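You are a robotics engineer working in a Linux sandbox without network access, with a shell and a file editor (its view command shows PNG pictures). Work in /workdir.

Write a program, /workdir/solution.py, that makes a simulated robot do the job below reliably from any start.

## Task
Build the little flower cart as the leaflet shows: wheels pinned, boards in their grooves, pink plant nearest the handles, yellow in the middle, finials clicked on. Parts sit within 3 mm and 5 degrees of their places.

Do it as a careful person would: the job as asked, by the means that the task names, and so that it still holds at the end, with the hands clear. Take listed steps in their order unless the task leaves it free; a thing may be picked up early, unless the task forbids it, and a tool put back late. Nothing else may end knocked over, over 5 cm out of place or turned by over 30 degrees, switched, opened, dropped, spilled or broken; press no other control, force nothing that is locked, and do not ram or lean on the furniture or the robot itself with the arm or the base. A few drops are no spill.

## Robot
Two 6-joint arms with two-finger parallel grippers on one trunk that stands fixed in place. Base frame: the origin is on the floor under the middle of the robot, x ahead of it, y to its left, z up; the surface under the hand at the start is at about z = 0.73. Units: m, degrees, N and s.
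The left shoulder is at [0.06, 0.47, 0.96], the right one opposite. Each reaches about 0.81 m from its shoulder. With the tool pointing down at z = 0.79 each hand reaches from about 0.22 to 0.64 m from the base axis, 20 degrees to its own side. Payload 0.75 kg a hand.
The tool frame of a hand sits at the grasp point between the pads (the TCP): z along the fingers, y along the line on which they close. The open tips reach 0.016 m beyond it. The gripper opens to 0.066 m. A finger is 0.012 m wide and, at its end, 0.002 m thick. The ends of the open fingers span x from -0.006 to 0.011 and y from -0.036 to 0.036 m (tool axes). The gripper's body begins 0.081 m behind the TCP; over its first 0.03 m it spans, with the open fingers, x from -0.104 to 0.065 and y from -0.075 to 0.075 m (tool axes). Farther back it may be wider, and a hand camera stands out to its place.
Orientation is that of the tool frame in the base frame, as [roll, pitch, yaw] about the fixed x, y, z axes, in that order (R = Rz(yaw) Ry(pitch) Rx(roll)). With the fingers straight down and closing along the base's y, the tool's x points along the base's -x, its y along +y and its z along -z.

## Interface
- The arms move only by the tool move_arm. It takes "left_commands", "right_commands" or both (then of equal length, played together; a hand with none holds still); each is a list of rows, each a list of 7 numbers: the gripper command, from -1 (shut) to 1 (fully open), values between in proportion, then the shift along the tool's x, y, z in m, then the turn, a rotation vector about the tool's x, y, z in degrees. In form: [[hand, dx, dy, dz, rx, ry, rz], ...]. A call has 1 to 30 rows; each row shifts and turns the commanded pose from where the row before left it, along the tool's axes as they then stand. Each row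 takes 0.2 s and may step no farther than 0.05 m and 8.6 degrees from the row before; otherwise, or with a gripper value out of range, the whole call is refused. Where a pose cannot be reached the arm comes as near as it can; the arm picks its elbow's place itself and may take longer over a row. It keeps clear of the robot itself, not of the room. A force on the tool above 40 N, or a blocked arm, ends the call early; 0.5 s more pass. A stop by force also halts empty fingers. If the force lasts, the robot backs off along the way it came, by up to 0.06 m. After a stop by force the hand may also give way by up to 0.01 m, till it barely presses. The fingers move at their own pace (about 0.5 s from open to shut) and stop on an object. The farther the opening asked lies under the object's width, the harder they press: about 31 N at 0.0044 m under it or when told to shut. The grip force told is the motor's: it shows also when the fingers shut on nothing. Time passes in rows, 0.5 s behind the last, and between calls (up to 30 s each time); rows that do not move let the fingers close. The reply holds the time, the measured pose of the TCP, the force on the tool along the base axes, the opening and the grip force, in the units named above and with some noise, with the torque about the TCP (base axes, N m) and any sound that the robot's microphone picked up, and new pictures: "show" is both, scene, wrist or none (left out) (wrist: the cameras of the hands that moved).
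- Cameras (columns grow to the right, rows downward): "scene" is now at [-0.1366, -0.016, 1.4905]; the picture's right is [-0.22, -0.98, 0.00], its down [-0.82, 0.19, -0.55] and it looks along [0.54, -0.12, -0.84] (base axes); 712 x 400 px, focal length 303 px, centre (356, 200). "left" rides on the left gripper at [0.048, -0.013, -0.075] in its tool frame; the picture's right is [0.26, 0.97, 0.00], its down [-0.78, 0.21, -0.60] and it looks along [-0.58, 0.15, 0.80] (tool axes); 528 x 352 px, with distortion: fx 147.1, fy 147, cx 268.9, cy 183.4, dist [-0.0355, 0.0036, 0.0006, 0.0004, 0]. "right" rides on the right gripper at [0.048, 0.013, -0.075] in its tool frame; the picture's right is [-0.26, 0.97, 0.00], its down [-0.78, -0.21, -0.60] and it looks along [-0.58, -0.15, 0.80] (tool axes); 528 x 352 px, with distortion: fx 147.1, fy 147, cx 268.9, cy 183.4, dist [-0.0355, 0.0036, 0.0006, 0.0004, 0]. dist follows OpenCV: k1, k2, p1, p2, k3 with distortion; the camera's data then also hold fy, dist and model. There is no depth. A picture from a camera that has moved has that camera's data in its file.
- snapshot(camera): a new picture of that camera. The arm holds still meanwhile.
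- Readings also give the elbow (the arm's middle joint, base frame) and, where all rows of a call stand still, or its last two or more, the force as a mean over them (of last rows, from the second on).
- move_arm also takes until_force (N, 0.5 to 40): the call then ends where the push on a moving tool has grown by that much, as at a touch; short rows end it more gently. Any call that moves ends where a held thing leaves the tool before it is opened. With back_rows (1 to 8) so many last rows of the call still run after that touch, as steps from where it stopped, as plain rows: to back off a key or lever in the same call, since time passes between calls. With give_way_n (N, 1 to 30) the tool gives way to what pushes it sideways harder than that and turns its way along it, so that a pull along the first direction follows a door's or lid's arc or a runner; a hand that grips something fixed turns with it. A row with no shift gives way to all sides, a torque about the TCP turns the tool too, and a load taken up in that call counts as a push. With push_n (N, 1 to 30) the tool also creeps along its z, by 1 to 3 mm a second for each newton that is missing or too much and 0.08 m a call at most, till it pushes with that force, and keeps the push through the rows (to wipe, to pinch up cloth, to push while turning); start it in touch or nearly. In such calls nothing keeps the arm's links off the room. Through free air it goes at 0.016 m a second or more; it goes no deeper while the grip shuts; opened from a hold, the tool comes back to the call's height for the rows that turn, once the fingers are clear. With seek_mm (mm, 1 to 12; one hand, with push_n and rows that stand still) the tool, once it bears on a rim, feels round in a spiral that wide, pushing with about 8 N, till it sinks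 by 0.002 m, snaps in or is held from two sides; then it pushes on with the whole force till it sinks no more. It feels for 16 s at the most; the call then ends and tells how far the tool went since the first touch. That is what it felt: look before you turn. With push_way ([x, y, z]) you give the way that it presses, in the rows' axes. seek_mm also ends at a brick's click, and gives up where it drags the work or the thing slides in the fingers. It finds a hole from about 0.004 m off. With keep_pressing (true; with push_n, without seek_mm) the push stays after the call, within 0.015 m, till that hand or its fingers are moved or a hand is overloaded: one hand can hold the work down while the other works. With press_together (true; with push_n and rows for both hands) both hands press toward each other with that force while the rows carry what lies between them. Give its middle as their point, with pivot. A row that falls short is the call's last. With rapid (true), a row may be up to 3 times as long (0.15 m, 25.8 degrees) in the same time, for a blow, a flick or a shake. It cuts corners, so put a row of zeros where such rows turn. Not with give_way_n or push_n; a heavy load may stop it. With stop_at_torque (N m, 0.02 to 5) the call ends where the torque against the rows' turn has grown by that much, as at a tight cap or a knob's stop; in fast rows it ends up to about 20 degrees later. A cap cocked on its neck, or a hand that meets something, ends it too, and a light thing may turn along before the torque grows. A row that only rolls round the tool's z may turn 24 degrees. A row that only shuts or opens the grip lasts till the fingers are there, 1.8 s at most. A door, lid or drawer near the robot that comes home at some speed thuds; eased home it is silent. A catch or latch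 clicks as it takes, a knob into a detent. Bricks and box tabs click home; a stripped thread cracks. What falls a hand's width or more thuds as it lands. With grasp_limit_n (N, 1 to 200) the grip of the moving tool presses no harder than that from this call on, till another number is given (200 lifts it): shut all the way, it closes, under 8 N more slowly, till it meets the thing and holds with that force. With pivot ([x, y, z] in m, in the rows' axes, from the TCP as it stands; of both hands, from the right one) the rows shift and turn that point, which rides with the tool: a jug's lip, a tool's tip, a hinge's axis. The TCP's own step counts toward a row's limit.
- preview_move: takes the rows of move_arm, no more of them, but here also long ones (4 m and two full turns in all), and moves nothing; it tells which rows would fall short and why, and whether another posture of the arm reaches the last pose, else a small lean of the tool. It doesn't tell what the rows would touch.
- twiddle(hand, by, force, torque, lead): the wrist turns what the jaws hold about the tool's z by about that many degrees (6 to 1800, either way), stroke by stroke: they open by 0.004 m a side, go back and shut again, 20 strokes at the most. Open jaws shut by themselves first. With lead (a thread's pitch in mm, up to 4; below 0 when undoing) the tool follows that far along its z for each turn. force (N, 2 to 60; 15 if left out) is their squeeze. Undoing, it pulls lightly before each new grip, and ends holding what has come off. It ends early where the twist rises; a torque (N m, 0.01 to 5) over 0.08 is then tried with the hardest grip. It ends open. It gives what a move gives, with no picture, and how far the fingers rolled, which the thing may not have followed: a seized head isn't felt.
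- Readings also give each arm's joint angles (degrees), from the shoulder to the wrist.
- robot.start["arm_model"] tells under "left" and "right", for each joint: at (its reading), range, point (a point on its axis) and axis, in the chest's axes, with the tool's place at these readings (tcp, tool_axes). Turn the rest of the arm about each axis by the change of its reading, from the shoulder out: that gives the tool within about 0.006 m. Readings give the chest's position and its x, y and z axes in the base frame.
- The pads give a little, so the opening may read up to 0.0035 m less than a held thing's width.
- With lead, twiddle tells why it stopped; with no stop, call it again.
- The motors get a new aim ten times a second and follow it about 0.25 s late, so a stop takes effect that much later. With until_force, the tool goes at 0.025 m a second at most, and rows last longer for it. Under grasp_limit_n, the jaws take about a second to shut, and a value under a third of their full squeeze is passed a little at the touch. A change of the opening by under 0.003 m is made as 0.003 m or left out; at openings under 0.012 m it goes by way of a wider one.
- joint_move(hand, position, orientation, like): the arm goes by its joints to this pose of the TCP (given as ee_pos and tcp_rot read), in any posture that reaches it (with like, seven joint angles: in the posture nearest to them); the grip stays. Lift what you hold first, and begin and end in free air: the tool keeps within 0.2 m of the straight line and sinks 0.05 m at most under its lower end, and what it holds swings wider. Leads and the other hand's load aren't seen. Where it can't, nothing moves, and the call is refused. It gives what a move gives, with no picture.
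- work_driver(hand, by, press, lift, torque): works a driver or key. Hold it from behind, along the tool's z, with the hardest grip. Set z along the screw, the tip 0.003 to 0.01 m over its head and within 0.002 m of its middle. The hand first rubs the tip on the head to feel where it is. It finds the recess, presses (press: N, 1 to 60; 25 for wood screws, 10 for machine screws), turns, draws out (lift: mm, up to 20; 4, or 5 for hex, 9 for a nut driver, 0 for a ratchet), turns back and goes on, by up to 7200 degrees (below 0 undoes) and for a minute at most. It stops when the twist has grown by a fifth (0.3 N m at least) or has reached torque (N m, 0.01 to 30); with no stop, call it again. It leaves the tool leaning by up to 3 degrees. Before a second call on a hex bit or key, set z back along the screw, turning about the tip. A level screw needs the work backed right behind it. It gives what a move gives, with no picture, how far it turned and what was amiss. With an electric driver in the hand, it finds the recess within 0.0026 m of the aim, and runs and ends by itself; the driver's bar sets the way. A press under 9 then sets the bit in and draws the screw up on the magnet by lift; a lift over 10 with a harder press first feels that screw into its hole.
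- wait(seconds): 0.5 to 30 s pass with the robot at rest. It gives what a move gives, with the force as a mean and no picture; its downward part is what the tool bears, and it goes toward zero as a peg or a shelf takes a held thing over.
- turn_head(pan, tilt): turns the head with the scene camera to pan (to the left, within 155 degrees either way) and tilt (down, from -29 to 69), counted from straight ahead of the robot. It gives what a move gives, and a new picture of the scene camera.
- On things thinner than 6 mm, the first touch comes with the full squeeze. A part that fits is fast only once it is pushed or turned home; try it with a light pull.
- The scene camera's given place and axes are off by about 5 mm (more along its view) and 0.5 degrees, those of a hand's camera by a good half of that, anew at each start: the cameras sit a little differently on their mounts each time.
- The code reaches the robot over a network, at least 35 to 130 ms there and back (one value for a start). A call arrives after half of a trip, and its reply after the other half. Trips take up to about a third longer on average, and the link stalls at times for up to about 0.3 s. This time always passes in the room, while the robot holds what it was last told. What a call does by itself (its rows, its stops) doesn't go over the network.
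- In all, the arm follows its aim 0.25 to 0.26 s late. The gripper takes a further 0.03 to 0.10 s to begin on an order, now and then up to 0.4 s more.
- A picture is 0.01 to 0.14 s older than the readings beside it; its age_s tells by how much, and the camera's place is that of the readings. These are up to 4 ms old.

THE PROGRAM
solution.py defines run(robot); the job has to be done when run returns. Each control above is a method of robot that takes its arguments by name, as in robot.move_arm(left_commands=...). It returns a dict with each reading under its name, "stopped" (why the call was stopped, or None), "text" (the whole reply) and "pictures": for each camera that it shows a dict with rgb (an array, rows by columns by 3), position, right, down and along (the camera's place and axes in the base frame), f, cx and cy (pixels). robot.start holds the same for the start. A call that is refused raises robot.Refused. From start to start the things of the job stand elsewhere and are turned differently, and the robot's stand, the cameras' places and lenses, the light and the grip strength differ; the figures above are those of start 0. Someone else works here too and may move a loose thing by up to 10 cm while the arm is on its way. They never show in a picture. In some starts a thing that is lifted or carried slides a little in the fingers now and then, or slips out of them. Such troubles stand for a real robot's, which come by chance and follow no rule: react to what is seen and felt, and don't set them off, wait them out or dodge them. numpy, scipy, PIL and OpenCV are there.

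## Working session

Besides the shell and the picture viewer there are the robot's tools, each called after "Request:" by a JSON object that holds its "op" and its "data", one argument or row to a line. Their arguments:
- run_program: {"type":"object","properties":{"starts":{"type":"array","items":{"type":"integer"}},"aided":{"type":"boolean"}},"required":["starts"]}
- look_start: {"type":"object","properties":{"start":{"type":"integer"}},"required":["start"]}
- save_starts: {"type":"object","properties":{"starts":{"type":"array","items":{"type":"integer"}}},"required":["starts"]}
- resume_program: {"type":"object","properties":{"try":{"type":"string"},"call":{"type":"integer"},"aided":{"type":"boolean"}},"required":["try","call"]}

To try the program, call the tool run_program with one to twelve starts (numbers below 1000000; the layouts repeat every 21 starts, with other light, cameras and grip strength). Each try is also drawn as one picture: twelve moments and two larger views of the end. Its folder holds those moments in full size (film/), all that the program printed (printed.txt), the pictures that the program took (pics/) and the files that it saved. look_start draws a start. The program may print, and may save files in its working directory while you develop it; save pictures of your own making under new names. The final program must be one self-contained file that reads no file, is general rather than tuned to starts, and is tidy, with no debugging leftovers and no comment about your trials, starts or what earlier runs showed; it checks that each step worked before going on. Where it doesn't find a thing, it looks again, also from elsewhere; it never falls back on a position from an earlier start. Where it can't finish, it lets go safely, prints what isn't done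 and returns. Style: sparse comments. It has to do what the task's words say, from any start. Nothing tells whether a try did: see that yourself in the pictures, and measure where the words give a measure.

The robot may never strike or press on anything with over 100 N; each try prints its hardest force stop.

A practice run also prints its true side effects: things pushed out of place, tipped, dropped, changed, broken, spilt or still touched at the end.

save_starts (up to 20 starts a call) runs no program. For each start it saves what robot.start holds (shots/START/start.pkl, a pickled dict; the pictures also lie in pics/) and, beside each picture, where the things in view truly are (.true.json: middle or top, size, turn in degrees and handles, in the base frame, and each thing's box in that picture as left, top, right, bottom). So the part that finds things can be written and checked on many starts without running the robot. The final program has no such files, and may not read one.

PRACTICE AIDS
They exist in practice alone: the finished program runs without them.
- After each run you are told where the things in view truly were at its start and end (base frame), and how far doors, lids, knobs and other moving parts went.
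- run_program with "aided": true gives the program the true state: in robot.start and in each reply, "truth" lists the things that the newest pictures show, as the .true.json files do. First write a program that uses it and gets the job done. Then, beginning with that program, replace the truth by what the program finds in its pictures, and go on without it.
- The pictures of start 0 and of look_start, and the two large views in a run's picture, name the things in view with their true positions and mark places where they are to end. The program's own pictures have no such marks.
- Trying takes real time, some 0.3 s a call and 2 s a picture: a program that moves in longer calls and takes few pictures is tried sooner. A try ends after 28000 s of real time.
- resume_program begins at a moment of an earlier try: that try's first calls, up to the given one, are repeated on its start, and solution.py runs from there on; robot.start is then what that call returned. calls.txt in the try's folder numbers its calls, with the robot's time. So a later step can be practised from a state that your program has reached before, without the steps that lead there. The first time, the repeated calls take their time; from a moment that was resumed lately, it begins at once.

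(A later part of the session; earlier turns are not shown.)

```bash
cd /workdir; cat dev/50_arm.py dev/55_plan.py
```

```text
# ---------------------------------------------------------------- the arms

UPPER, FORE, HAND, KINK = np.hypot(0.3, 0.06), 0.3, 0.1997, np.arctan2(0.06, 0.3) / DEG
LOWEST, HIGHEST = np.array([[-150, -90, 27, -120, 14, -168], [150, 66.5, 165, 120, 118, 168]])
LEVER = np.array([9, 9, 6, 3.5, 3.5, 1.5]) * MM
SAG = np.array([0, 1.92, 1.5, 7.2, 4.4, 0])
PAD, WIDEST = np.array([3.4, 0, 16]) * MM, 0.066


class Trouble(Exception):
    """A step did not work out; it may be tried anew."""


class Missing(Trouble):
    """A search of the whole table has not turned up a part."""


class Halted(Trouble):
    """The robot ended a move early."""


def chain(shoulder, q):
    """Each joint's axis and place, and the tool's pose."""
    A = rz(q[0])
    elbow = shoulder + A @ ry(q[1] + KINK)[:, 2] * UPPER
    B = A @ ry(q[1] + q[2] - 90)
    wrist = elbow + B[:, 0] * FORE
    C = B @ rx(q[3]) @ ry(q[4])
    axes = np.array([EZ, A[:, 1], A[:, 1], B[:, 0], C[:, 1], C[:, 0]])
    return axes, np.array([shoulder, shoulder, elbow, wrist, wrist, wrist]), pose(wrist + C[:, 0] * HAND, C @ rx(q[5]) @ ry(90))


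def solve(shoulder, T):
    """The joint angles for poses of the tool, with the wrist bent downward; NaN where it is too far."""
    x, y, z, p = np.moveaxis(T[..., :3, :], -1, 0)
    w = p - z * HAND - shoulder
    d = np.linalg.norm(w, axis=-1)
    d = np.where((d > 0.1) & (d < UPPER + FORE), d, np.nan)
    lean = np.arccos(w[..., 2] / d) - np.arccos((UPPER ** 2 + d * d - FORE ** 2) / (2 * UPPER * d))
    bend = np.arccos((d * d - UPPER ** 2 - FORE ** 2) / (2 * UPPER * FORE))
    side = unit(cross(EZ, w))
    ahead = cross(side, EZ) * np.sin(lean + bend)[..., None] + EZ * np.cos(lean + bend)[..., None]
    zs, zu, za, ya, xa = ((a * b).sum(-1) for a, b in ((z, side), (z, cross(ahead, side)), (z, ahead), (y, ahead), (x, ahead)))
    return np.stack([np.arctan2(w[..., 1], w[..., 0]), lean - KINK * DEG, bend + KINK * DEG,
                     np.arctan2(zs, -zu), np.arccos(np.clip(za, -1, 1)), np.arctan2(ya, -xa)], -1) / DEG


def told_pose(reply, side):
    return pose(reply[side + '_ee_pos'], Rotation.from_euler('xyz', reply[side + '_tcp_rot'], degrees=True).as_matrix())


class Servo:
    """How far the joints stay behind their orders, from weight and friction; refined with every free move."""

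    def __init__(self):
        self.k, self.P = np.zeros(13), np.diag([0.05] * 12 + [0.02]) ** 2

    def weigh(self, sigma):
        self.k[12] = self.P[12] = self.P[:, 12] = 0
        self.P[12, 12] = sigma ** 2

    def terms(self, q, way):
        axes, places, T = chain(np.zeros(3), q)
        arm = -cross(axes, places[3] + 0.06 * T[:3, 2] - places)[:, 2]
        upper = 0.55 * np.hypot(*places[2, :2]) * np.sign(q[1] + KINK) * np.eye(6)[1]
        give = way * (0, 1.19, 0, 0, 0, 0) - SAG
        newton = -cross(axes, T[:3, 3] - places)[:, 2] * give / 13
        return give * (arm + upper) + way * (0.15, 0.13, 0.41, 0.14, 0.19, 0.2), np.c_[np.eye(6), np.diag(way), newton]

    def lag(self, q, way):
        usual, H = self.terms(q, way)
        return usual + H @ self.k

    def learn(self, q, way, lag):
        axes, places, T = chain(np.zeros(3), q)
        scatter = np.linalg.solve(np.c_[cross(axes, T[:3, 3] - places), axes].T, np.diag(sigmas(0.35, 0.15))) / DEG
        H, surprise = self.terms(q, way)[1], lag - self.lag(q, way)
        self.P[:6, :6] += np.eye(6) * 0.006 ** 2
        S = H @ self.P @ H.T + scatter @ scatter.T + np.diag(np.where(abs(way) < 1, 1, 0.03) ** 2)
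        K = np.linalg.solve(S, H @ self.P).T
        if surprise @ np.linalg.solve(S, surprise) < 40:
            self.k, self.P = self.k + K @ surprise, self.P - K @ S @ K.T


class Arm:
    """An arm whose true posture is its reading plus estimated offsets."""

    DRIFT = sigmas(1.0, 0.3)

    def __init__(self, world, robot, side):
        self.world, self.robot, self.side = world, robot, side
        s = 1 if side == 'left' else -1
        self.signs = np.array([-s, 1, 1, -s, 1, -s])
        self.shoulder = np.array([0.06, s * 0.47, 0.96])
        self.offsets, self.drift = np.zeros(6), np.zeros(6)
        self.k_offsets, self.k_drift = world.allot(np.array([1.0, 1.0, 1.2, 3, 3, 3]) * DEG), world.allot(self.DRIFT)
        axes = [[s * 0.2566, -0.7755, -0.5769], [0.9665, s * 0.2049, s * 0.1544], [0, -0.5972, 0.8021]]
        self.mount = pose((0.048, -s * 0.013, -0.075), Rotation.from_matrix(axes).as_matrix())
        self.camera = Thing(world, side, None, self, self.mount, sigmas(2.5, 0.4))
        self.palm = Thing(world, 'palm', PALM, self, pose())
        self.fingers = [Thing(world, 'finger', shape, self, pose()) for shape in FINGERS]
        self.load = self.grasp = self.q = self.command = None
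        self.grip, self.view = 1.0, View(robot.start['pictures'][side])
        self.servo, self.way = Servo(), np.zeros(6)
        self.read(robot.start)
        world.arms.append(self)

    def read(self, reply):
        self.reply, self.gap = reply, reply[self.side + '_finger_gap']
        for s, finger in zip((-1, 1), self.fingers):
            finger.T = pose((0, s * self.gap / 2, 0))
        self.stands_at(told_pose(reply, self.side), np.delete(reply[self.side + '_joint angles'], 2) * self.signs)

    def stands_at(self, T, roughly=None):
        q = solve(self.shoulder, T)
        if roughly is not None and not abs(q - roughly).max() < 5:
            q = roughly
        kept = 1 if self.q is None else np.exp(-np.linalg.norm((q - self.q) * LEVER) / 0.4)
        P, k = self.world.P, self.k_drift
        P[k] *= kept
        P[:, k] *= kept
        P[k, k] += np.diag(self.DRIFT ** 2) * (1 - kept ** 2)
        self.q, self.drift, self.known = q, self.drift * kept, None

    def amend(self, d):
        self.offsets = self.offsets + d[self.k_offsets] / DEG
        self.drift, self.known = self.drift + d[self.k_drift], None

    def unsettle(self):
        for k, sigma in ((self.k_offsets, np.array([0.3, 0.3, 0.3, 1, 1, 1]) * DEG), (self.k_drift, self.DRIFT * 1.5)):
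            self.world.P[k, k] += np.diag(sigma ** 2)
        self.camera.loosen(sigmas(0.5, 0.1))

    def posture(self):
        return self.q + self.offsets

    def tool(self, posture):
        return nudged(chain(self.shoulder, posture)[2], self.drift)

    def pose(self):
        if self.known is None:
            self.known = self.tool(self.posture())
        return self.known

    def jacobian(self):
        axes, places, T = chain(self.shoulder, self.posture())
        J = np.zeros((6, World.SIZE))
        J[:, self.k_offsets] = np.c_[cross(axes, T[:3, 3] - places), axes].T
        J[:, self.k_drift] = np.eye(6)
        return J

    def postures(self, tools):
        """The postures for true poses of the tool."""
        T = tools.copy()
        T[..., :3, :3], T[..., :3, 3] = turn(-self.drift[3:]) @ T[..., :3, :3], T[..., :3, 3] - self.drift[:3]
        return solve(self.shoulder, T)

    def reach(self, T):
        q = self.postures(T)
        return q if ((q > LOWEST - 5) & (q < HIGHEST + 3)).all() else None

    def strain(self, tools):
        """How awkward poses of the tool are; infinite if out of reach."""
        q = self.postures(tools)
        over = np.maximum(LOWEST + (10, 10, 16, 50, 22, 25) - q, q - HIGHEST + (10, 10, 10, 50, 15, 25))
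        cost = np.maximum(0, over) ** 2 @ (0.01, 0.01, 0.004, 0.0004, 0.003, 0.002) + (q[..., 5] / 200) ** 2
        return np.where(((q > LOWEST) & (q < HIGHEST)).all(-1), cost + 3 * (1 + tools[..., 2, 2]), np.inf)

    def links(self, posture):
        _, places, _ = chain(self.shoulder, posture)
        return [(LINK, pose(a, frame(b - a))) for a, b in (places[1:3], places[2:4])]

    def bodies(self, T):
        """The hand and the links with the tool at T."""
        posture = self.reach(T)
        return [(t.shape, T @ t.T) for t in (self.palm, *self.fingers)] + ([] if posture is None else self.links(posture))

    def beads(self):
        return hand_beads(self.gap, self.load and (self.load.shape, self.load.T))

    def call(self, control, **arguments):
        try:
            reply = getattr(self.robot, control)(**arguments)
        except self.robot.Refused as refusal:
            self.world.berth = min(self.world.berth + 0.005, 0.04)
            raise Trouble(f'{self.side} arm: {refusal}')
        for arm in self.world.arms:
            arm.read(reply)
        self.world.snaps += 'snap' in reply['text'].partition('heard:')[2].partition('\n')[0]
        if reply['stopped']:
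            self.command = None
            raise Halted(f'{self.side} arm: {reply["stopped"]}')
        return reply

    def rows(self, rows):
        return self.call('move_arm', **{self.side + '_commands': rows})

    def order(self, command):
        T = chain(self.shoulder, command)[2]
        self.call('joint_move', hand=self.side, position=T[:3, 3].tolist(), like=np.insert(command * self.signs, 2, 0).tolist(),
                  orientation=Rotation.from_matrix(T[:3, :3]).as_euler('xyz', degrees=True).tolist())
        self.command = command

    def relax(self):
        """Orders the arm to where it is, so that it neither presses nor creeps."""
        self.way = np.zeros(6)
        self.order(self.q + self.servo.lag(self.q, self.way))

    def step(self, posture, free=True):
        """A short move to a true posture. Friction is taken up first in the joints that turn back."""
        target = posture - self.offsets
        way = np.clip((target - self.q) * LEVER / 0.0003, -1, 1)
        if (abs(way - self.way) * (0, 1, 0.5, 0, 0, 0)).max() > 0.8:
            self.order(self.q + self.servo.lag(self.q, way * (0, 0.75, 0.5, 0, 0, 0)))
        self.way = way
        self.order(target + self.servo.lag(target, way))
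        if free:
            self.servo.learn(target, way, self.command - self.q)

    def follow(self, postures):
        """A long move through true postures, one a row."""
        if self.command is None:
            self.command = self.q
            self.relax()
        targets, rows = np.array(postures) - self.offsets, []
        ways = np.clip(np.diff([self.q, *targets], axis=0) * LEVER / 0.0003, -1, 1)
        A = chain(self.shoulder, self.command)[2]
        for target, way in zip([self.q, *targets[:-1]], [ways[0], *ways[:-1]]):
            d = offset(A, chain(self.shoulder, target + self.servo.lag(target, way))[2])
            n = int(max(np.linalg.norm(d[:3]) / 0.048, np.linalg.norm(d[3:]) / DEG / 8.3)) + 1
            steps = [inv(nudged(A, d * i / n)) @ nudged(A, d * (i + 1) / n) for i in range(n)]
            rows += [[self.grip, *step[:3, 3].tolist(), *(rotvec(step) / DEG).tolist()] for step in steps]
            A, self.way = nudged(A, d), way
        for i in range(0, len(rows), 30):
            self.rows(rows[i:i + 30])
        self.step(postures[-1])

    def glide(self, T, stride=0.012, free=True):
        """Goes straight to a true pose of the tool, in steps."""
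        A = self.pose()
        d = offset(A, T)
        n = int(max(np.linalg.norm(d[:3]), 0.15 * np.linalg.norm(d[3:])) / stride) + 1
        postures = [self.reach(nudged(A, d * (i + 1) / n)) for i in range(n)]
        if any(q is None for q in postures):
            raise Trouble(f'the {self.side} arm cannot reach so far')
        for q in postures:
            self.step(q, free)

    def press(self, posture, newtons):
        """Bears straight down on what the fingers touch in this posture."""
        axes, places, T = chain(self.shoulder, posture)
        target, give = posture - self.offsets, -cross(axes, T[:3, 3] - places)[:, 2] * SAG / 13 * newtons
        self.way = np.clip(give * LEVER / 0.0003, -1, 1)
        self.order(target + self.servo.lag(target, self.way) + give)

    def miss(self, T, points):
        """How far points on the tool are from where they would be at the pose T."""
        return put(T, points) - put(self.pose(), points)

    def check_hold(self):
        if self.gap < min(self.grasp.width - 0.005, self.grasp.width / 2) or self.gap < self.grasp.width - 0.008:
            part, self.load = self.load, None
            part.lose()
            part.dropped = True
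            self.servo.weigh(0.02)
            raise Trouble(f'the {part.name} slipped out')

    def jaws(self, gap):
        self.grip = float(np.clip(2 * gap / WIDEST - 1, -1, 1))
        self.rows([[self.grip, 0, 0, 0, 0, 0, 0]])

    def open_wide(self):
        if self.grip < 1 and not self.load:
            self.jaws(WIDEST)


# ---------------------------------------------------------------- keeping clear of things

def beads(xs, ys, zs, r):
    """Balls (x, y, z, r) that line the faces of a box given in mm."""
    grids = [np.linspace(lo + r, hi - r, int((hi - lo - 2 * r) / (1.6 * r)) + 2) for lo, hi in (xs, ys, zs)]
    points = np.array(list(itertools.product(*grids)))
    skin = ((points == points.min(0)) | (points == points.max(0))).any(1)
    return np.c_[points[skin], np.full(skin.sum(), r + 5)] * MM


def skin(shape, step, r):
    points = np.r_[shape.hull, shape.outline(EX, step)[0], shape.outline(EY, step)[0]]
    points = points[np.unique(np.round(points / step * 2), axis=0, return_index=True)[1]]
    return np.c_[points, np.full(len(points), r)]


def finger_beads(shape):
    tip = skin(Shape(shape.solids[:1]), 0.005, 0)
    tip[:, 3] = 0.001 + 0.05 * (PAD[2] - tip[:, 2])
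    return np.r_[tip, skin(Shape([Block(BLACK, (-40, -24, 27, *ys), (-81, -24, 27, *ys)) for ys in
                                  [np.sign(shape.centre[1]) * np.array([6, 27])]]), 0.012, 0.005)]


FINGER_BEADS = [finger_beads(shape) for shape in FINGERS]
PALM_BEADS = np.concatenate([beads(*sides, 11) for sides in PALM_BOXES] + [[(0, 0, z * MM, 0.046) for z in (-135, -165, -195)]])
OUTPOSTS = np.array([(3, -33, 16), (3, 33, 16), (0, -58, -45), (0, 58, -45), (0, -75, -90), (0, 75, -90), (-104, 0, -110),
                     (-70, 0, -135), (65, 0, -85), (-42, 0, -200), (42, 0, -200), (0, -42, -200), (0, 42, -200)]) * MM


def hand_beads(gap, load=None):
    """Balls that cover a hand opened so far, and its load (shape, pose in the tool)."""
    balls = [PALM_BEADS] + [b + (0, s * gap / 2, 0, 0) for s, b in zip((-1, 1), FINGER_BEADS)]
    if load:
        balls.append(skin(load[0], max(0.006, load[0].radius / 12), 0.001))
        balls[-1][:, :3] = put(load[1], balls[-1][:, :3])
    return np.concatenate(balls)


def gaps(bodies, points, radii):
    """The distance (up to 3 cm) from each ball to the bodies."""
    least = np.full(len(points), 0.03) + radii
    low, high = points.min(0) - least.max(), points.max(0) + least.max()
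    for shape, T in bodies:
        centre = put(T, shape.centre)
        if np.linalg.norm(centre - np.clip(centre, low, high)) < shape.radius:
            local = put(inv(T), points)
            k = np.flatnonzero(np.maximum(shape.low - local, local - shape.high).max(1) < least)
            least[k] = np.minimum(least[k], shape.distance(local[k]))
    return least - radii
< truncated lines 328-335 >
...rld.arms if alone else ())]
        self.bodies = [(t.shape, t.pose()) for t in world.solids() if not any(map(t.rides_on, without))]
        self.bodies += [*more, *((shape, pose()) for shape in (BEYOND, *world.strangers)), *(() if alone else world.links(arm))]
        self.limbs = [body for body in self.bodies if body[0] in (PALM, LINK, *FINGERS)]

    def clearance(self, postures, balls):
        points, radii = [], []
        for q in postures:
            _, places, T = chain(self.arm.shoulder, q)
            points += [put(T, balls[:, :3]), np.linspace(places[2], places[3], 8)]
            radii += [balls[:, 3], np.full(8, 0.05)]
        points, radii = np.concatenate(points), np.concatenate(radii)
        return min((points[:, 2] - radii).min() - TABLE, gaps(self.bodies, points, radii).min(),
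                   gaps(self.limbs, points, radii + self.arm.world.berth).min())

    def between(self, a, b):
        n = int(max(np.linalg.norm((b - a) * LEVER) / 0.02, abs(b - a).max() / 6.5)) + 1
        return list(np.linspace(a, b, n + 1)[1:])

    def raised(self, q):
        """Postures like q with the hand backed off, higher up or drawn in."""
        _, places, T = chain(self.arm.shoulder, q)
        inward = unit((self.arm.shoulder - places[3]) * (1, 1, 0))
        shifts = [EZ * up + inward * back for up, back in ((0.05, 0), (0.05, 0.03), (0.11, 0.03), (0.11, 0.09), (0.18, 0.08), (0.22, 0.18))]
        for by in shifts + [-0.05 * T[:3, 2], 0.08 * inward]:
            p = solve(self.arm.shoulder, shifted(T, by))
            if p[2] > LOWEST[2] - 5:
                yield np.clip(np.r_[p[:3], q[3:] if abs(p[3] - q[3]) > 40 else p[3:]], LOWEST - 5, HIGHEST + 3)

    def route(self, goal, balls, effort):
        """Postures from here to the goal that keep well clear, or None. Trees are grown from both ends till they meet."""
        ends, rng = (self.arm.posture(), goal), np.random.default_rng(0)
        gap = [self.clearance([q], balls) for q in ends]

        def far(a, b):
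            return np.linalg.norm((a - b) * LEVER)

        def free(a, b):
            steps = self.between(a, b)
            return all(self.clearance([q], balls) > min(0.02, *(g - 0.002 + 0.08 * far(q, end) for end, g in zip(ends, gap)))
                       for _, q in sorted(enumerate(steps), key=lambda step: (step[0] * 0.618 + 0.5) % 1))

        trees = [[[end]] + [[end, q] for q in self.raised(end) if free(end, q)] for end in ends]
        pairs = sorted(itertools.product(*trees), key=lambda pair: sum(map(far, pair[0] + pair[1][:0:-1], pair[0][1:] + pair[1][::-1])))
        for i in range(effort):
            for out, back in pairs:
                if free(out[-1], back[-1]):
                    way, postures = out + back[::-1], []
                    while len(way) > 1:
                        k = next(k for k in range(len(way) - 1, 0, -1) if k == 1 or free(way[0], way[k]))
                        postures, way = postures + self.between(way[0], way[k]), way[k:]
                    return postures
            mine, others, pairs = trees[i % 2], trees[1 - i % 2], []
            twig = mine[int(len(mine) * rng.random() ** 0.6)]
            q = twig[-1] + rng.random() * (rng.normal(size=6) * (12, 12, 18, 20, 18, 30) + (0, -10, 5, 0, 0, 0) + 0.2 * (ends[1 - i % 2] - twig[-1]))
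            q = np.clip(q, LOWEST, HIGHEST)
            if chain(self.arm.shoulder, q)[1][3, 0] > 0.1 and free(twig[-1], q):
                mine.append(twig + [q])
                pairs = [(mine[-1], min(others, key=lambda other: far(other[-1], q)))[::1 - 2 * (i % 2)]]
        return None


# ---------------------------------------------------------------- ways to hold the parts

ROUGH = 5  # the least cost of a hold that is good only for moving a part about on the table


def pinch(point, closing, approach, depth):
    """The tool's pose with its fingertips `depth` mm beyond a point."""
    y, z = unit(closing), unit(approach)
    R = np.stack([cross(y, z), y, z], 1)
    return pose((np.array(point) + z * depth) * MM - R @ PAD, R)


class Grasp:
    """T is the tool's pose on the part. With skew, the fingers come at a slant and the part rights itself in them."""

    def __init__(self, T, width, spare, cost=0.0, skew=0):
        self.held, self.width, self.opening, self.skew = T, width * MM, min(width + spare, 66) * MM, skew
        self.T = T @ pose(PAD) @ pose(R=rx(skew)) @ pose(-PAD)
        self.cost, self.rough = cost + (skew / 14) ** 2, cost >= ROUGH


class Kind:
    """A sort of part: how it can lie, its grasps, the turns that leave it the same, and the points that go in first."""

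    def __init__(self, shape, rests, grasps=(), turns=(np.eye(3),), tips=()):
        self.shape, self.rests, self.grasps, self.tips = shape, rests, grasps, np.multiply(tips, MM)
        for g in grasps:
            points = put(inv(g.held), skin(shape, 0.008, 0)[:, :3])
            g.back = PAD[2] + 0.012 - points[np.linalg.norm(points[:, :2], axis=1) < 0.025, 2].min(initial=-0.012)
        self.turns, self.costs = np.array([pose(R=R) for R in turns]), np.array([g.cost for g in grasps])
        self.balanced = np.array([abs(put(g.held, PAD)[0]) < 0.06 for g in grasps], bool)
        self.fine = self.balanced & np.array([not g.rough for g in grasps], bool)
        taking, holding, self.backing = (np.reshape(poses, (-1, 1, 4, 4)) for poses in (
            [g.T for g in grasps], [g.held for g in grasps], [pose((0, 0, -g.back)) for g in grasps]))
        self.taking, self.holding = self.turns @ taking, self.turns @ holding


def leaning(point, width, spare, depth, tilts, cost=0.0, skews=(0,), turned=np.eye(3), blind=0.25):
    """Pinches from above; `blind` is the cost of a tilt that puts the camera right over the part."""
    return [Grasp(pinch(point, turned @ EY, turned @ ry(tilt) @ -EZ, depth), width, spare, cost + blind * max(1 - abs(tilt - 30) / 35, 0), skew)
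            for tilt in tilts for skew in skews]


def end_on(low, high):
    return Grasp(pinch((0, 0, (low + high) / 2), EZ, -EX, 2), high - low, 12, ROUGH)


ROUND, HALF, UPRIGHT = [rz(a) for a in range(0, 360, 10)], [rz(0), rz(180)], np.eye(3)
TILTS = (0, 15, -15, 30, -30, 42, -42, 55, -55)
ANY_TILT = [*range(-64, 65, 8), *(s * tilt for tilt in range(72, 150, 10) for s in (1, -1))]
SKEWS = (0, 8, -8, 14, -14, 20, -20)


def board_kind(shape, off_middle, near_end):
    """Held by its faces; one that lies flat is first taken by its edges."""
    grasps = [g for x in (0, off_middle, -off_middle) for g in leaning((x, 0, 12), 6, 18, 4, TILTS[:7], (x * MM / shape.high[0]) ** 2 * 2)]
    grasps += [g for s in (1, -1) for g in leaning((s * near_end, 0, 0), 38, 14, 1.2, TILTS[:5], 1, (0, 14, -14), rx(90))]
    return Kind(shape, [(rx(90), 180), (UPRIGHT, 180)], grasps, HALF + [R @ rx(180) for R in HALF],
                [(s * shape.high[0] / MM, 0, -19) for s in (-1, 1)])


KINDS = {
    'wheel rack': Kind(WHEEL_RACK, [(UPRIGHT, 360)], [g for a in (0, 180) for g in leaning((-30, 0, 22), 51, 5, 1, TILTS[:7], turned=rz(a))]
                       + [g for a in (0, 180) for x in (-26, -45, -64) for y in (-42.2, 42.2)
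                          for g in leaning((x, y, 22), 15.5, 6, 1, TILTS[:7], 0.5, (0, 14, -14, 22, -22, 30, -30), rz(a))]),
    'board rack': Kind(BOARD_RACK, [(UPRIGHT, 360)]),
    'chassis': Kind(CHASSIS, [(UPRIGHT, 360)], [g for x in (-26.5, 26.5) for a in (90, -90)
                                                for g in leaning((x, 0, 60), 17, 18, 1, TILTS[:7], turned=rz(a))]),
    'wheel': Kind(WHEEL, [(rx(12), 360), (rx(90), 180)], [Grasp(pinch((33, 0, 0), EZ, -EX, 2.5), 8, 18, skew=s) for s in SKEWS[:5]]
                  + leaning((0, 0, 8), 22, 16, 2, TILTS[:3], 1),
                  ROUND + [R @ rx(180) for R in ROUND], [(0, 0, -11), (0, 0, 11)]),
    'linch pin': Kind(PIN, [(ry(90), 360), (rx(180), 1)], leaning((0, 0, 9), 12, 10, 2, ANY_TILT, blind=2) + [end_on(-18.5, 16.5)]
                      + [g for a in (40, -40, 140, -140) for g in leaning((0, 0, 8), 18.5, 10, 2, (37, -37, 50, -50), ROUGH, turned=rx(a) @ ry(90))],
                      ROUND, [(0, 0, -19)]),
    'side board': board_kind(SIDE_BOARD, 25, 45),
    'tail board': board_kind(TAIL_BOARD, 20, 28),
    'pole': Kind(POLE, [(UPRIGHT, 1), (ry(90), 360)],
                 leaning((0, 0, 110), 10, 18, 4, TILTS) + leaning((0, 0, 80), 10, 14, 2, ANY_TILT, 1), ROUND, [(0, 0, 0)]),
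    'canopy': Kind(CANOPY, [(UPRIGHT, 180)], [g for x in (0, 25, -25, 45, -45) for g in leaning((x, 0, 43), 18, 20, 1.5, TILTS[:7], (x / 50) ** 2, SKEWS)]
                   + [g for x in (65, -65, 95, -95) for g in leaning((x, 0, 43), 18, 16, 1, TILTS[:5], 0, (20, -20, 26, -26))],
                   HALF, [(-109, 0, 33), (109, 0, 33)]),
    'finial': Kind(FINIAL, [(ry(81), 360), (UPRIGHT, 1)], leaning((0, 0, 3), 18, 12, 3, ANY_TILT) + [end_on(-12, 12)], ROUND, [(0, 0, -12)]),
    **{name + ' plant': Kind(shape, [(UPRIGHT, 1), (ry(90), 360)],
                             leaning((0, 0, 38), 46, 20, 2, (*TILTS, 68, -68, 85, -85, 110, -110), blind=5), ROUND, [(0, 0, 0)])
       for name, shape in PLANTS.items()}}


class Slot:
    """A part's place on the chassis (mm). It goes in against the direction `out`, by `depth` from the first touch,
    and finds its way in from `play` off; on its way there it keeps `clear` above that. It is home within `slack`."""

    def __init__(self, name, place, depth, play, clear=12, R=UPRIGHT, out=EZ, slack=1.8):
        self.name, self.T, self.out = name, pose(np.multiply(place, MM), R), out
        self.depth, self.play, self.clear, self.slack = depth * MM, play * MM, clear * MM, slack * MM
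        self.part, self.fast, self.redone = None, False, 0

    def filled(self):
        return self.part is not None and self.part.parent is not None and not self.part.held()


def leaflet_steps():
    sides = (-1, 1)
    return [*(Slot('wheel', (40, s * 62.2, 39), 40.8, 3, 8, rx(90), s * EY, 0.8) for s in sides[::-1]),
            *(Slot('linch pin', (40, s * 80.8, 45), 19, 0.5) for s in sides),
            Slot('tail board', (-90, 0, 75), 34, 0.4, R=rz(90)),
            *(Slot('side board', (0, s * 42, 75), 34, 0.4) for s in sides),
            *(Slot(name + ' plant', (x, 0, 56), 8, 1.8, 45) for name, x in zip(PLANTS, (-53, 0, 53))),
            *(Slot('pole', (s * 109, 0, 56), 24, 1.5, 30) for s in sides),
            Slot('canopy', (0, 0, 153), 24, 1.8),
            *(Slot('finial', (s * 109, 0, 214), 8, 1.4, slack=2.8) for s in sides)]


# ---------------------------------------------------------------- choosing arm and grasp

DRAGGED = EZ * MM


class Site:
    """A pose at which a part is taken or put; `out` is the shift that takes it clear of there.

    A hold far off the middle will do only where the part is dragged. The giver is the arm that holds it out.
    """

    def __init__(self, part, T, out, taking=False, slot=None, giver=None):
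        self.part, self.T, self.out, self.slot, self.giver = part, T, out, slot, giver
        self.tools = T @ (part.kind.taking if taking else part.kind.holding)
        self.stops = np.array([self.tools, self.tools @ part.kind.backing, pose(out) @ self.tools])
        self.costs, self.checked = {}, set()

    def cost(self, arm):
        """For each grasp and turn; what the hand would hit counts only once it is checked."""
        if arm not in self.costs:
            self.costs[arm] = np.full(self.tools.shape[:2], np.inf)
            kind = self.part.kind
            apt = kind.fine if self.slot else kind.balanced | (self.out is DRAGGED)
            down = (self.tools[..., 2, 2] < -0.35) & apt[:, None] & (arm is not self.giver)
            self.costs[arm][down] = arm.strain(self.stops[:, down]).mean(0)
        return self.costs[arm]

    def check(self, arm, g, turn):
        if (arm, g, turn) in self.checked:
            return True
        self.checked.add((arm, g, turn))
        part, grasp = self.part, self.part.kind.grasps[g]
        at, backed, lifted = arm.postures(self.stops[:, g, turn])
        itself = [(t.shape, self.T @ inv(part.pose()) @ t.pose()) for t in arm.world.solids()
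                  if t.rides_on(part) and (t is not part or t.shape not in (CHASSIS, WHEEL) and self.out is not DRAGGED)]
        if self.giver:
            itself += self.giver.bodies(self.T @ inv(part.T))
        gap = min(Room(arm, [part], itself, True).clearance(np.linspace(at, backed, 3), hand_beads(grasp.opening)),
                  Room(arm, [part], (), True).clearance(np.linspace(at, lifted, 4)[1:], hand_beads(grasp.width)))
        self.costs[arm][g, turn] += np.inf if gap < -0.001 else (max(0.004 - gap, 0) / 0.003) ** 2
        return False


class InHand(Site):
    def __init__(self, arm):
        self.part, self.holder = arm.load, arm

    def cost(self, arm):
        return np.array([[0 if arm is self.holder and g is arm.grasp else np.inf] for g in self.part.kind.grasps])

    def check(self, arm, g, turn):
        return True


class Move:
    """The cheapest way for an arm to bring a part from one site to another."""

    def __init__(self, arm, source, target):
        self.arm, self.source, self.target, self.part = arm, source, target, source.part
        kind, tables = self.part.kind, (source.cost(arm), target.cost(arm))
        costs = kind.costs + tables[0].min(1) + tables[1].min(1)
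        self.g = costs.argmin()
        self.cost, self.grasp, self.picks = costs[self.g], kind.grasps[self.g], [t[self.g].argmin() for t in tables]
        self.turns = kind.turns[self.picks]

    def checked(self):
        return all(site.check(self.arm, self.g, turn) for site, turn in zip((self.source, self.target), self.picks))


def cheapest(arms, routes, limit=40):
    """The moves of the best among routes (extra cost, [(source, target), ...]), or None."""
    heap = sorted((extra, i) for i, (extra, _) in enumerate(routes))
    while heap:
        bound, i = heapq.heappop(heap)
        moves = [min((Move(arm, *leg) for arm in arms), key=lambda m: m.cost) for leg in routes[i][1]]
        cost = routes[i][0] + sum(m.cost for m in moves)
        if cost <= bound + 1e-9 and all(m.checked() for m in moves):
            return moves
        if cost < limit:
            heapq.heappush(heap, (cost, i))
    return None


def viewpoints(arm, target, near, far):
    """Poses of the tool whose camera shows a point past the fingers, with the directions of view and the distances."""
    rng, n = np.random.default_rng(2), 6000
    R = Rotation.from_euler('ZYZ', rng.random((n, 3)) * (360, 75, 360) + (0, 105, 0), degrees=True).as_matrix()
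    down, distance = rng.uniform(5, 62, n) * DEG, rng.uniform(near, far, n)
    ray = unit(np.c_[-np.sin(down), rng.uniform(-0.6, 0.6, n) * down, np.cos(down)])
    tools = np.tile(np.eye(4), (n, 1, 1))
    tools[:, :3, :3] = R
    tools[:, :3, 3] = target - np.einsum('nij,nj->ni', R, arm.mount[:3, 3] + ray * distance[:, None])
    return tools, np.einsum('nij,nj->ni', R, ray), distance
```

```bash
cd /workdir; for s in 35 40 21; do echo "=== $s"; grep -n -E "RECOVER" -B7 -A1 runs/034_start$s/log.txt | cut -c1-210; done
```

```text
=== 35
163-#559 752s RELEASED linch pin [[0.1,-0.1,-0.]] [40.2 -80.7 45.0 | -0.3 -0.4 -90.0]
164-#559 752s STEP 5 cpu 146
165-  @560 scene: (wheel 0.60) (board 0.63) (canopy 0.73) (chassi 0.53) (pink 0.68) (yellow 0.58) (purple 0.25) (finial 0.53) (finial 0.35) (linch 0.35)
166-#560 752s TAKE linch pin right cost 10.9 g38 skew 0 [673.1 -154.2 735.7 | -179.7 90.0 -97.9] tilt 37 37
167-  @566 right: f0.97 wheelR 0.78/91~0.4 canopy 0.90/147~0.7 wheel 0.87/9~0.5 ; linch 0.73/31~0.4 ; (linch 0.71)
168-#573 800s gap 10.5
169-  @570 right: f0.96 wheelR 0.74/74~0.3 canopy 0.84/76~0.9 ; linch 0.76/33~0.2 ; (linch 0.77)
170:#579 805s RECOVER missed the linch pin
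171-  @586 scene: (wheel 0.70) (board 0.62) (canopy 0.73) (chassi 0.66) (pink 0.68) (yellow 0.57) (purple 0.60) (finial 0.54) (finial 0.34) (linch 0.04)
--
449-  @1638 scene: (wheel 0.70) (board 0.68) (chassi 0.31) (finial 0.52) (finial 0.08)
450-#1643 2063s find finial [637.9 517.2 742.0 | -0.0 0.0 -4.0]
451-  @1643 left: f0.99 {no 0.56>0.53} boardR 0.56/61~0.3 ; finial 0.64/11~0.5 ; (finial 0.53)
452-#1643 2063s TAKE finial left cost 0.1 g7 skew 0 [637.9 517.2 742.0 | -0.0 0.0 -4.0] tilt 8 8
453-  @1649 left: f0.80 {no 0.30>0.72} !finial 0.30/24~1.1 ; (finial 0.45)
454-#1657 2078s gap 0.0
455-  @1654 left: f0.82 {no 0.39>0.54} !finial 0.39/24~1.9 ; (finial 0.45)
456:#1663 2084s RECOVER missed the finial
457-  @1670 scene: (wheel 0.68) (board 0.65) (chassi 0.31) (finial 0.55) (finial 0.10)
458-  @1671 scene: (wheel 0.68) (board 0.65) (chassi 0.30) (finial 0.55) (finial 0.10)
459-#1676 2110s find finial [641.4 519.2 742.0 | 0.0 0.0 -8.0]
460-  @1676 left: f1.00 {no 0.51>0.52} boardR 0.51/58~0.5 ; finial 0.79/14~0.2 ; (finial 0.42)
461-#1676 2110s TAKE finial left cost 0.1 g7 skew 0 [641.4 519.2 742.0 | 0.0 0.0 -8.0] tilt 8 8
462-  @1682 left: f0.81 {no 0.35>0.79} !finial 0.35/24~1.8 ; (finial 0.33)
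463:#1682 2119s RECOVER the finial is not where it was
464-  @1689 scene: (wheel 0.68) (board 0.66) (chassi 0.32) (finial 0.54) (finial 0.10)
465-  @1690 scene: (wheel 0.68) (board 0.65) (chassi 0.31) (finial 0.54) (finial 0.10)
466-#1695 2145s find finial [641.4 519.4 742.0 | -0.0 0.0 4.0]
467-  @1695 left: f0.99 {no 0.49>0.51} boardR 0.49/56~0.4 ; finial 0.82/11~0.6 ; (finial 0.45)
468-#1695 2145s TAKE finial left cost 0.1 g7 skew 0 [641.4 519.4 742.0 | -0.0 0.0 4.0] tilt 8 8
469-  @1700 left: f0.80 {no 0.19>0.76} !finial 0.19/25~1.1 ; (finial 0.32)
470:#1700 2153s RECOVER the finial is not where it was
471-  @1707 scene: (wheel 0.68) (board 0.66) (chassi 0.30) (finial 0.54) (finial 0.11)
472-  @1708 scene: (wheel 0.68) (board 0.66) (chassi 0.31) (finial 0.54) (finial 0.11)
473-#1713 2179s find finial [641.5 519.1 742.0 | -0.0 0.0 0.0]
474-  @1713 left: f1.00 {no 0.51>0.53} boardR 0.51/58~0.4 ; finial 0.98/11~0.7 ; (finial 0.45)
475-#1713 2179s TAKE finial left cost 0.1 g7 skew 0 [641.5 519.1 742.0 | -0.0 0.0 0.0] tilt 8 8
476-  @1719 left: f0.80 {no 0.22>0.59} !finial 0.22/25~1.0 ; (finial 0.33)
477:#1719 2188s RECOVER the finial is not where it was
478-  @1726 scene: (wheel 0.68) (board 0.65) (chassi 0.31) (finial 0.55) (finial 0.12)
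479-  @1727 scene: (wheel 0.68) (board 0.66) (chassi 0.31) (finial 0.55) (finial 0.11)
480-#1732 2214s find finial [641.4 519.3 742.0 | -0.0 0.0 -4.0]
481-  @1732 left: f0.99 {no 0.49>0.53} boardR 0.49/56~0.2 ; finial 0.99/11~0.8 ; (finial 0.45)
482-#1732 2214s TAKE finial left cost 0.1 g7 skew 0 [641.4 519.3 742.0 | -0.0 0.0 -4.0] tilt 8 8
483-  @1738 left: f0.82 {no 0.31>0.79} !finial 0.31/24~1.8 ; (finial 0.31)
484:#1738 2223s RECOVER the finial is not where it was
485-  @1745 scene: (wheel 0.68) (board 0.66) (chassi 0.30) (finial 0.54) (finial 0.11)
486-  @1746 scene: (wheel 0.68) (board 0.65) (chassi 0.31) (finial 0.54) (finial 0.10)
487-#1751 2249s find finial [641.3 519.3 742.0 | 0.0 0.0 4.0]
488-  @1751 left: f0.99 {no 0.49>0.48} boardR 0.49/55~0.3 ; finial 0.90/10~0.6 ; (finial 0.46)
489-#1751 2249s TAKE finial left cost 0.1 g7 skew 0 [641.3 519.3 742.0 | 0.0 0.0 4.0] tilt 8 8
490-  @1757 left: f0.82 {no 0.31>0.71} !finial 0.31/25~1.3 ; (finial 0.33)
491:#1757 2257s RECOVER the finial is not where it was
492-  @1764 scene: (wheel 0.68) (board 0.66) (chassi 0.31) (finial 0.54) (finial 0.11)
493-  @1765 scene: (wheel 0.68) (board 0.65) (chassi 0.31) (finial 0.54) (finial 0.11)
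494-#1770 2283s find finial [641.2 519.3 742.0 | -0.0 0.0 -8.0]
495-  @1770 left: f1.00 {no 0.47>0.48} boardR 0.47/55~0.2 ; finial 0.88/11~0.6 ; (finial 0.44)
496-#1770 2283s TAKE finial left cost 0.1 g7 skew 0 [641.2 519.3 742.0 | -0.0 0.0 -8.0] tilt 8 8
497-  @1776 left: f0.82 {no 0.22>0.75} !finial 0.22/24~1.1 ; (finial 0.34)
498:#1776 2292s RECOVER the finial is not where it was
499-  @1783 scene: (wheel 0.68) (board 0.65) (chassi 0.31) (finial 0.54) (finial 0.10)
500-  @1784 scene: (wheel 0.68) (board 0.66) (chassi 0.31) (finial 0.54) (finial 0.09)
501-#1789 2318s find finial [641.5 519.3 742.0 | -0.0 0.0 4.0]
502-  @1789 left: f0.99 {no 0.49>0.49} boardR 0.49/55~0.3 ; finial 0.90/11~0.6 ; (finial 0.43)
503-#1789 2318s TAKE finial left cost 0.1 g7 skew 0 [641.5 519.3 742.0 | -0.0 0.0 4.0] tilt 8 8
504-  @1795 left: f0.81 {no 0.27>0.80} !finial 0.27/25~1.5 ; (finial 0.32)
505:#1795 2326s RECOVER the finial is not where it was
506-  @1802 scene: (wheel 0.68) (board 0.65) (chassi 0.30) (finial 0.55) (finial 0.11)
--
508-#1808 2353s find finial [641.3 519.3 742.0 | 0.0 0.0 -4.0]
509-  @1808 left: f1.00 {no 0.51>0.55} boardR 0.51/56~0.3 ; finial 0.88/11~0.6 ; (finial 0.41)
510-#1808 2353s TAKE finial left cost 0.1 g7 skew 0 [641.3 519.3 742.0 | 0.0 0.0 -4.0] tilt 8 8
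511-  @1814 left: f0.82 {no 0.44>0.79} finial 0.44/24~1.7 ; (finial 0.47)
512-#1822 2368s gap 15.0
513-#1824 2369s STOP stopped (left hand): the held thing left the tool; the commanded pose is now the measured one
514-  @1819 left: f0.81 {no 0.39>0.53} !finial 0.39/24~0.7 ; (finial 0.42)
515:#1824 2369s RECOVER left arm: stopped (left hand): the held thing left the tool; the commanded pose is now the measured one
516-#1832 2385s TRUTH ball finial [626.,550.,739.] -53.0
--
519-  @1833 scene: (wheel 0.68) (board 0.65) (chassi 0.31) (finial 0.54) (finial 0.36)
520-#1838 2397s find finial [625.0 551.3 742.0 | 0.0 0.0 4.0]
521-  @1838 left: f0.99 boardR 0.76/43~0.8 ; finial 0.69/13~0.4 ; (finial 0.44)
522-#1838 2397s TAKE finial left cost 0.1 g7 skew 0 [625.0 551.3 742.0 | 0.0 0.0 4.0] tilt 8 8
523-  @1844 left: f0.79 {no 0.38>0.59} !finial 0.38/25~1.6 ; (finial 0.49)
524-#1852 2411s gap 0.0
525-  @1849 left: f0.79 {no 0.47>0.50} finial 0.47/25~2.5 ; (finial 0.60)
526:#1858 2417s RECOVER missed the finial
527-  @1865 scene: (wheel 0.68) (board 0.66) (chassi 0.31) (finial 0.54) (finial 0.26)
--
606-  @2110 left: chassi 0.70/70~0.7 canopy 0.97/305~0.8 !pink 0.00/0~0.7 !yellow 0.00/0~0.7 !purple 0.00/0~0.8 !wheel 0.00/0~0.8 !pole 0.00/0~0.8 wheel 0.67/11~0.7 !pole 0.02/7~0.7 !side 0.00/0~0.7 !side 0.00/
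607-  @2112 right: chassi 0.61/85~0.4 canopy 0.98/343~0.3 pink 0.59/54~0.5 yellow 0.67/47~0.5 purple 0.64/13~0.4 !wheel 0.00/0~0.4 pole 0.65/7~0.4 !wheel 0.00/0~0.4 pole 0.94/23~0.5 side 0.86/36~0.5 side 0.94/7
608-#2112 2648s measure [[1.3,2.8,4.1]] doubt 2.64
609-  @2120 left: chassi 0.68/71~0.7 canopy 0.95/304~0.5 !pink 0.00/0~0.4 !yellow 0.00/0~0.3 !purple 0.00/0~0.3 !wheel 0.00/0~0.4 !pole 0.00/0~0.3 wheel 0.73/16~0.8 !pole 0.37/6~0.4 !side 0.00/0~0.5 !side 0.00/
610-  @2122 right: {no 0.42>0.43} chassi 0.55/86~0.2 !canopy 0.26/342~0.1 pink 0.60/55~0.2 yellow 0.69/47~0.1 purple 0.65/13~0.1 !wheel 0.00/0~0.1 !pole 0.01/8~0.1 !wheel 0.00/0~0.2 !pole 0.16/21~0.2 side 0.84/
611-#2122 2656s touch [[2.5,3.1,-0.8]] 
612-#2123 2657s STOP stopped (left hand): the held thing left the tool; the commanded pose is now the measured one
613:#2123 2657s RECOVER the finial slipped out
614-#2127 2667s SOUND ['heard: thud']
=== 40
30-  @55 right: f0.99 wheelR 0.85/88~0.3 boardR 0.71/12~0.4 canopy 0.94/133~0.4 chassi 0.86/222~0.2 purple 0.70/73~0.2 !wheel 0.36/78~0.2 !wheel 0.37/28~0.3 side 0.61/8~0.4 ; (purple 0.51)
31-  @69 right: wheelR 0.94/83~1.3 !chassi 0.28/9~1.3 pink 0.51/14~0.8 yellow 0.88/7~1.0 wheel 0.67/38~1.1 pole 0.41/28~1.3 wheel 0.54/23~1.2 pole 0.79/17~1.4 ; purple 0.75/100~0.5 ;
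32-  @85 right: f0.99 wheelR 0.96/87~0.3 !chassi 0.21/9~0.3 pink 0.89/36~0.1 yellow 0.93/18~0.2 purple 0.75/70~0.4 wheel 0.67/36~0.3 pole 0.71/24~0.2 wheel 0.64/23~0.4 pole 0.97/17~0.3 ;
33-#85 149s TAKE chassis left cost 0.1 g7 skew 0 [436.9 92.3 730.0 | 0.0 0.0 32.9] tilt 0 0
34-#94 173s TRUTH cart chassis [355.,123.,777.] 46.0
35-#94 173s find chassis False
36-  @94 left: f0.98 {no 0.30>0.31} wheelR 0.93/66~1.3 !boardR 0.21/47~1.7 canopy 1.00/139~1.5 !chassi 0.03/686~0.7 purple 0.56/8~1.7 wheel 0.56/50~1.1 wheel 0.70/54~1.0 pole 0.72/12~1.5 ; !chassi 0.05/220~2.6 
37:#94 173s RECOVER the chassis is not where it was
38-#101 192s find chassis [377.4 136.8 730.0 | -0.0 -0.0 45.6]
--
166-#547 776s STEP 5 cpu 115
167-#548 776s find side board False
168-  @548 scene: (wheel 0.73) (board 0.48) (canopy 0.70) (chassi 0.46) (pink 0.67) (yellow 0.56) (purple 0.30) (finial 0.30) (finial 0.15) (linch 0.33)
169-#548 776s TAKE wheel rack right cost 0.5 g7 skew 0 [587.4 -258.0 730.0 | 0.0 -0.0 -94.7] tilt 0 0
170-  @553 right: f0.99 wheelR 0.83/253~0.8 boardR 0.83/50~1.6 canopy 0.93/184~1.3 side 0.75/18~1.6 tail 0.74/9~1.6 ; (wheel 0.84)
171-  @559 right: f0.99 wheelR 0.86/221~0.3 boardR 0.80/58~0.3 canopy 0.93/175~0.1 side 0.80/21~0.3 tail 0.76/9~0.3 ; (wheel 0.86)
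172-  @579 right: f0.98 wheelR 0.85/250~3.4 boardR 0.84/52~0.6 canopy 0.95/177~0.4 side 0.92/20~0.7 tail 0.72/10~0.6 ;
173:#579 823s RECOVER no hand can get at the linch pin
174-#586 841s find side board False
--
354-#1177 1595s STEP 11 cpu 201
355-  @1178 scene: (wheel 0.52) (board 0.61) (canopy 0.71) (chassi 0.16) (purple 0.49) (finial 0.28) (finial 0.18)
356-#1178 1595s TAKE purple plant right cost 0.5 g2 skew 0 [259.2 -200.6 730.0 | 0.0 -0.0 -10.0] tilt 15 15
357-  @1183 right: f0.99 wheelR 0.87/103~0.9 chassi 0.80/26~0.4 purple 0.77/69~0.6 pole 0.66/34~1.0 wheel 0.50/113~0.3 pole 0.63/18~1.1 ; (purple 0.31)
358-#1191 1612s gap 44.6
359-#1196 1618s STOP stopped in row 6 (right hand): the held thing left the tool; the commanded pose is now the measured one
360-  @1187 right: f0.94 wheelR 0.85/103~0.4 chassi 0.71/10~0.4 purple 0.70/72~0.2 pole 0.64/34~0.4 wheel 0.50/87~0.5 pole 0.89/22~0.4 ; (purple 0.33)
361:#1196 1618s RECOVER right arm: stopped in row 6 (right hand): the held thing left the tool; the commanded pose is now the measured one
362-#1204 1633s find purple plant [258.3 -197.3 730.0 | 0.0 0.0 0.0]
=== 21
380-  @1313 left: f1.00 wheelR 0.92/103~0.8 !wheel 0.24/52~0.6 ; !finial 0.35/20~0.7 ; !finial 0.35/20~0.7 ;
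381-#1317 1549s find finial [608.9 51.0 738.6 | -0.0 81.0 161.3]
382-  @1317 scene: (wheel 0.71) (board 0.67) (chassi 0.30) (finial 0.22) finial 1.00/15~0.7 ; (finial 0.19)
383-#1322 1564s find finial [611.9 51.0 742.0 | 0.0 0.0 -4.0]
384-  @1322 left: f1.00 {no 0.65>0.67} wheelR 0.91/96~1.0 !wheel 0.13/51~0.6 ; finial 0.65/20~0.8 ; (finial 0.70)
385-#1322 1564s TAKE finial left cost 2.0 g3 skew 0 [611.9 51.0 742.0 | 0.0 0.0 -4.0] tilt 40 40
386-  @1328 left: f0.93 wheelR 1.00/10~0.5 ; {no 0.15>0.45} !finial 0.15/25~0.3 ; (finial 0.28)
387:#1328 1576s RECOVER the finial is not where it was
388-  @1335 scene: (wheel 0.71) (board 0.67) (chassi 0.31) (finial 0.22) (finial 0.15)
389-  @1336 scene: (wheel 0.71) (board 0.67) (chassi 0.31) (finial 0.24) (finial 0.16)
390-#1341 1606s find finial [611.7 51.2 742.0 | 0.0 0.0 12.0]
391-  @1341 left: f1.00 wheelR 0.89/108~0.9 !wheel 0.21/52~0.6 ; finial 0.45/20~0.8 ; (finial 0.62)
392-#1341 1606s TAKE finial left cost 1.5 g4 skew 0 [611.7 51.2 742.0 | 0.0 0.0 12.0] tilt 32 32
393-  @1347 left: f0.93 wheelR 0.78/55~0.2 ; {BOLD 0.23>0.53} finial 0.53/26~3.9 ; (finial 0.59)
394-#1354 1622s gap 12.0
395-  @1351 left: f0.94 wheelR 0.78/42~0.3 ; {no 0.36>0.36} !finial 0.36/26~0.5 ; (finial 0.53)
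396:#1360 1627s RECOVER missed the finial
397-  @1367 scene: (wheel 0.71) (board 0.67) (chassi 0.31) (finial 0.22) (finial -0.09)
```

```bash
cd /workdir; python - <<'E'
from PIL import Image, ImageDraw
import numpy as np
def crop(run,n):
    im=Image.open(f'runs/{run}/o{n:04d}.jpg'); return im
S=Image.new('RGB',(1584,1056))
for k,(r,n) in enumerate([('034_start35',1643),('034_start35',1649),('034_start21',1322),('034_start21',1328)]):
    S.paste(crop(r,n).resize((792,528),Image.LANCZOS),(k%2*792,k//2*528))
S.save('pics/a.png')
E
grep -n "FINIAL\|^PIN\|_RACK\|BOARD" -A2 dev/30_shapes.py | head -60
```

```text
67:SIDE_BOARD, TAIL_BOARD = board(86), board(38)
68-PLANTS = {'pink': plant(PINK), 'yellow': plant(YELLOW), 'purple': plant(PURPLE)}
69:PIN = Shape([Cone(BRASS, (0, 0, -18.5), (0, 0, -15), 0.6, 2, edges=False), *lathe(BRASS, [(-15, 2), (0, 2), (0, 5.7), (14.8, 5.7), (16.5, 4.1)])])
70-POLE = Shape(lathe(WOOD, [(0, 5), (130, 5), (130, 3.2), (150.5, 3.2), (154, 1.6)]))
71:FINIAL = Shape([Ball(RED, (0, 0, 3), 9.2), Cone(RED, (0, 0, -12), (0, 0, -2), 6.8)])
72:BOARD_RACK = Shape([box(WOOD, (-97.5, 97.5), (-65, 65), (0, 18), cuts=[
73-    box(DARK, (-half, half), (y - 3.5, y + 3.5), (6, 18)) for y, half in ((-50, 87), (0, 87), (50, 39))])])
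74:WHEEL_RACK = Shape([box(WOOD, (-90, 90), (-50, 50), (0, 27), cuts=[hole for y in (-30, 30) for hole in (
75-    box(DARK, (-75, -15), (y - 4.5, y + 4.5), (6, 27)), Cone(DARK, (15, y, 6), (15, y, 27), 2.8), Cone(DARK, (65, y, 6), (65, y, 27), 5.6))])])
76-LEAFLET = Shape([box(WHITE, (0, 3), (-210, 210), (0, 297), T=pose(R=ry(26)))])
```

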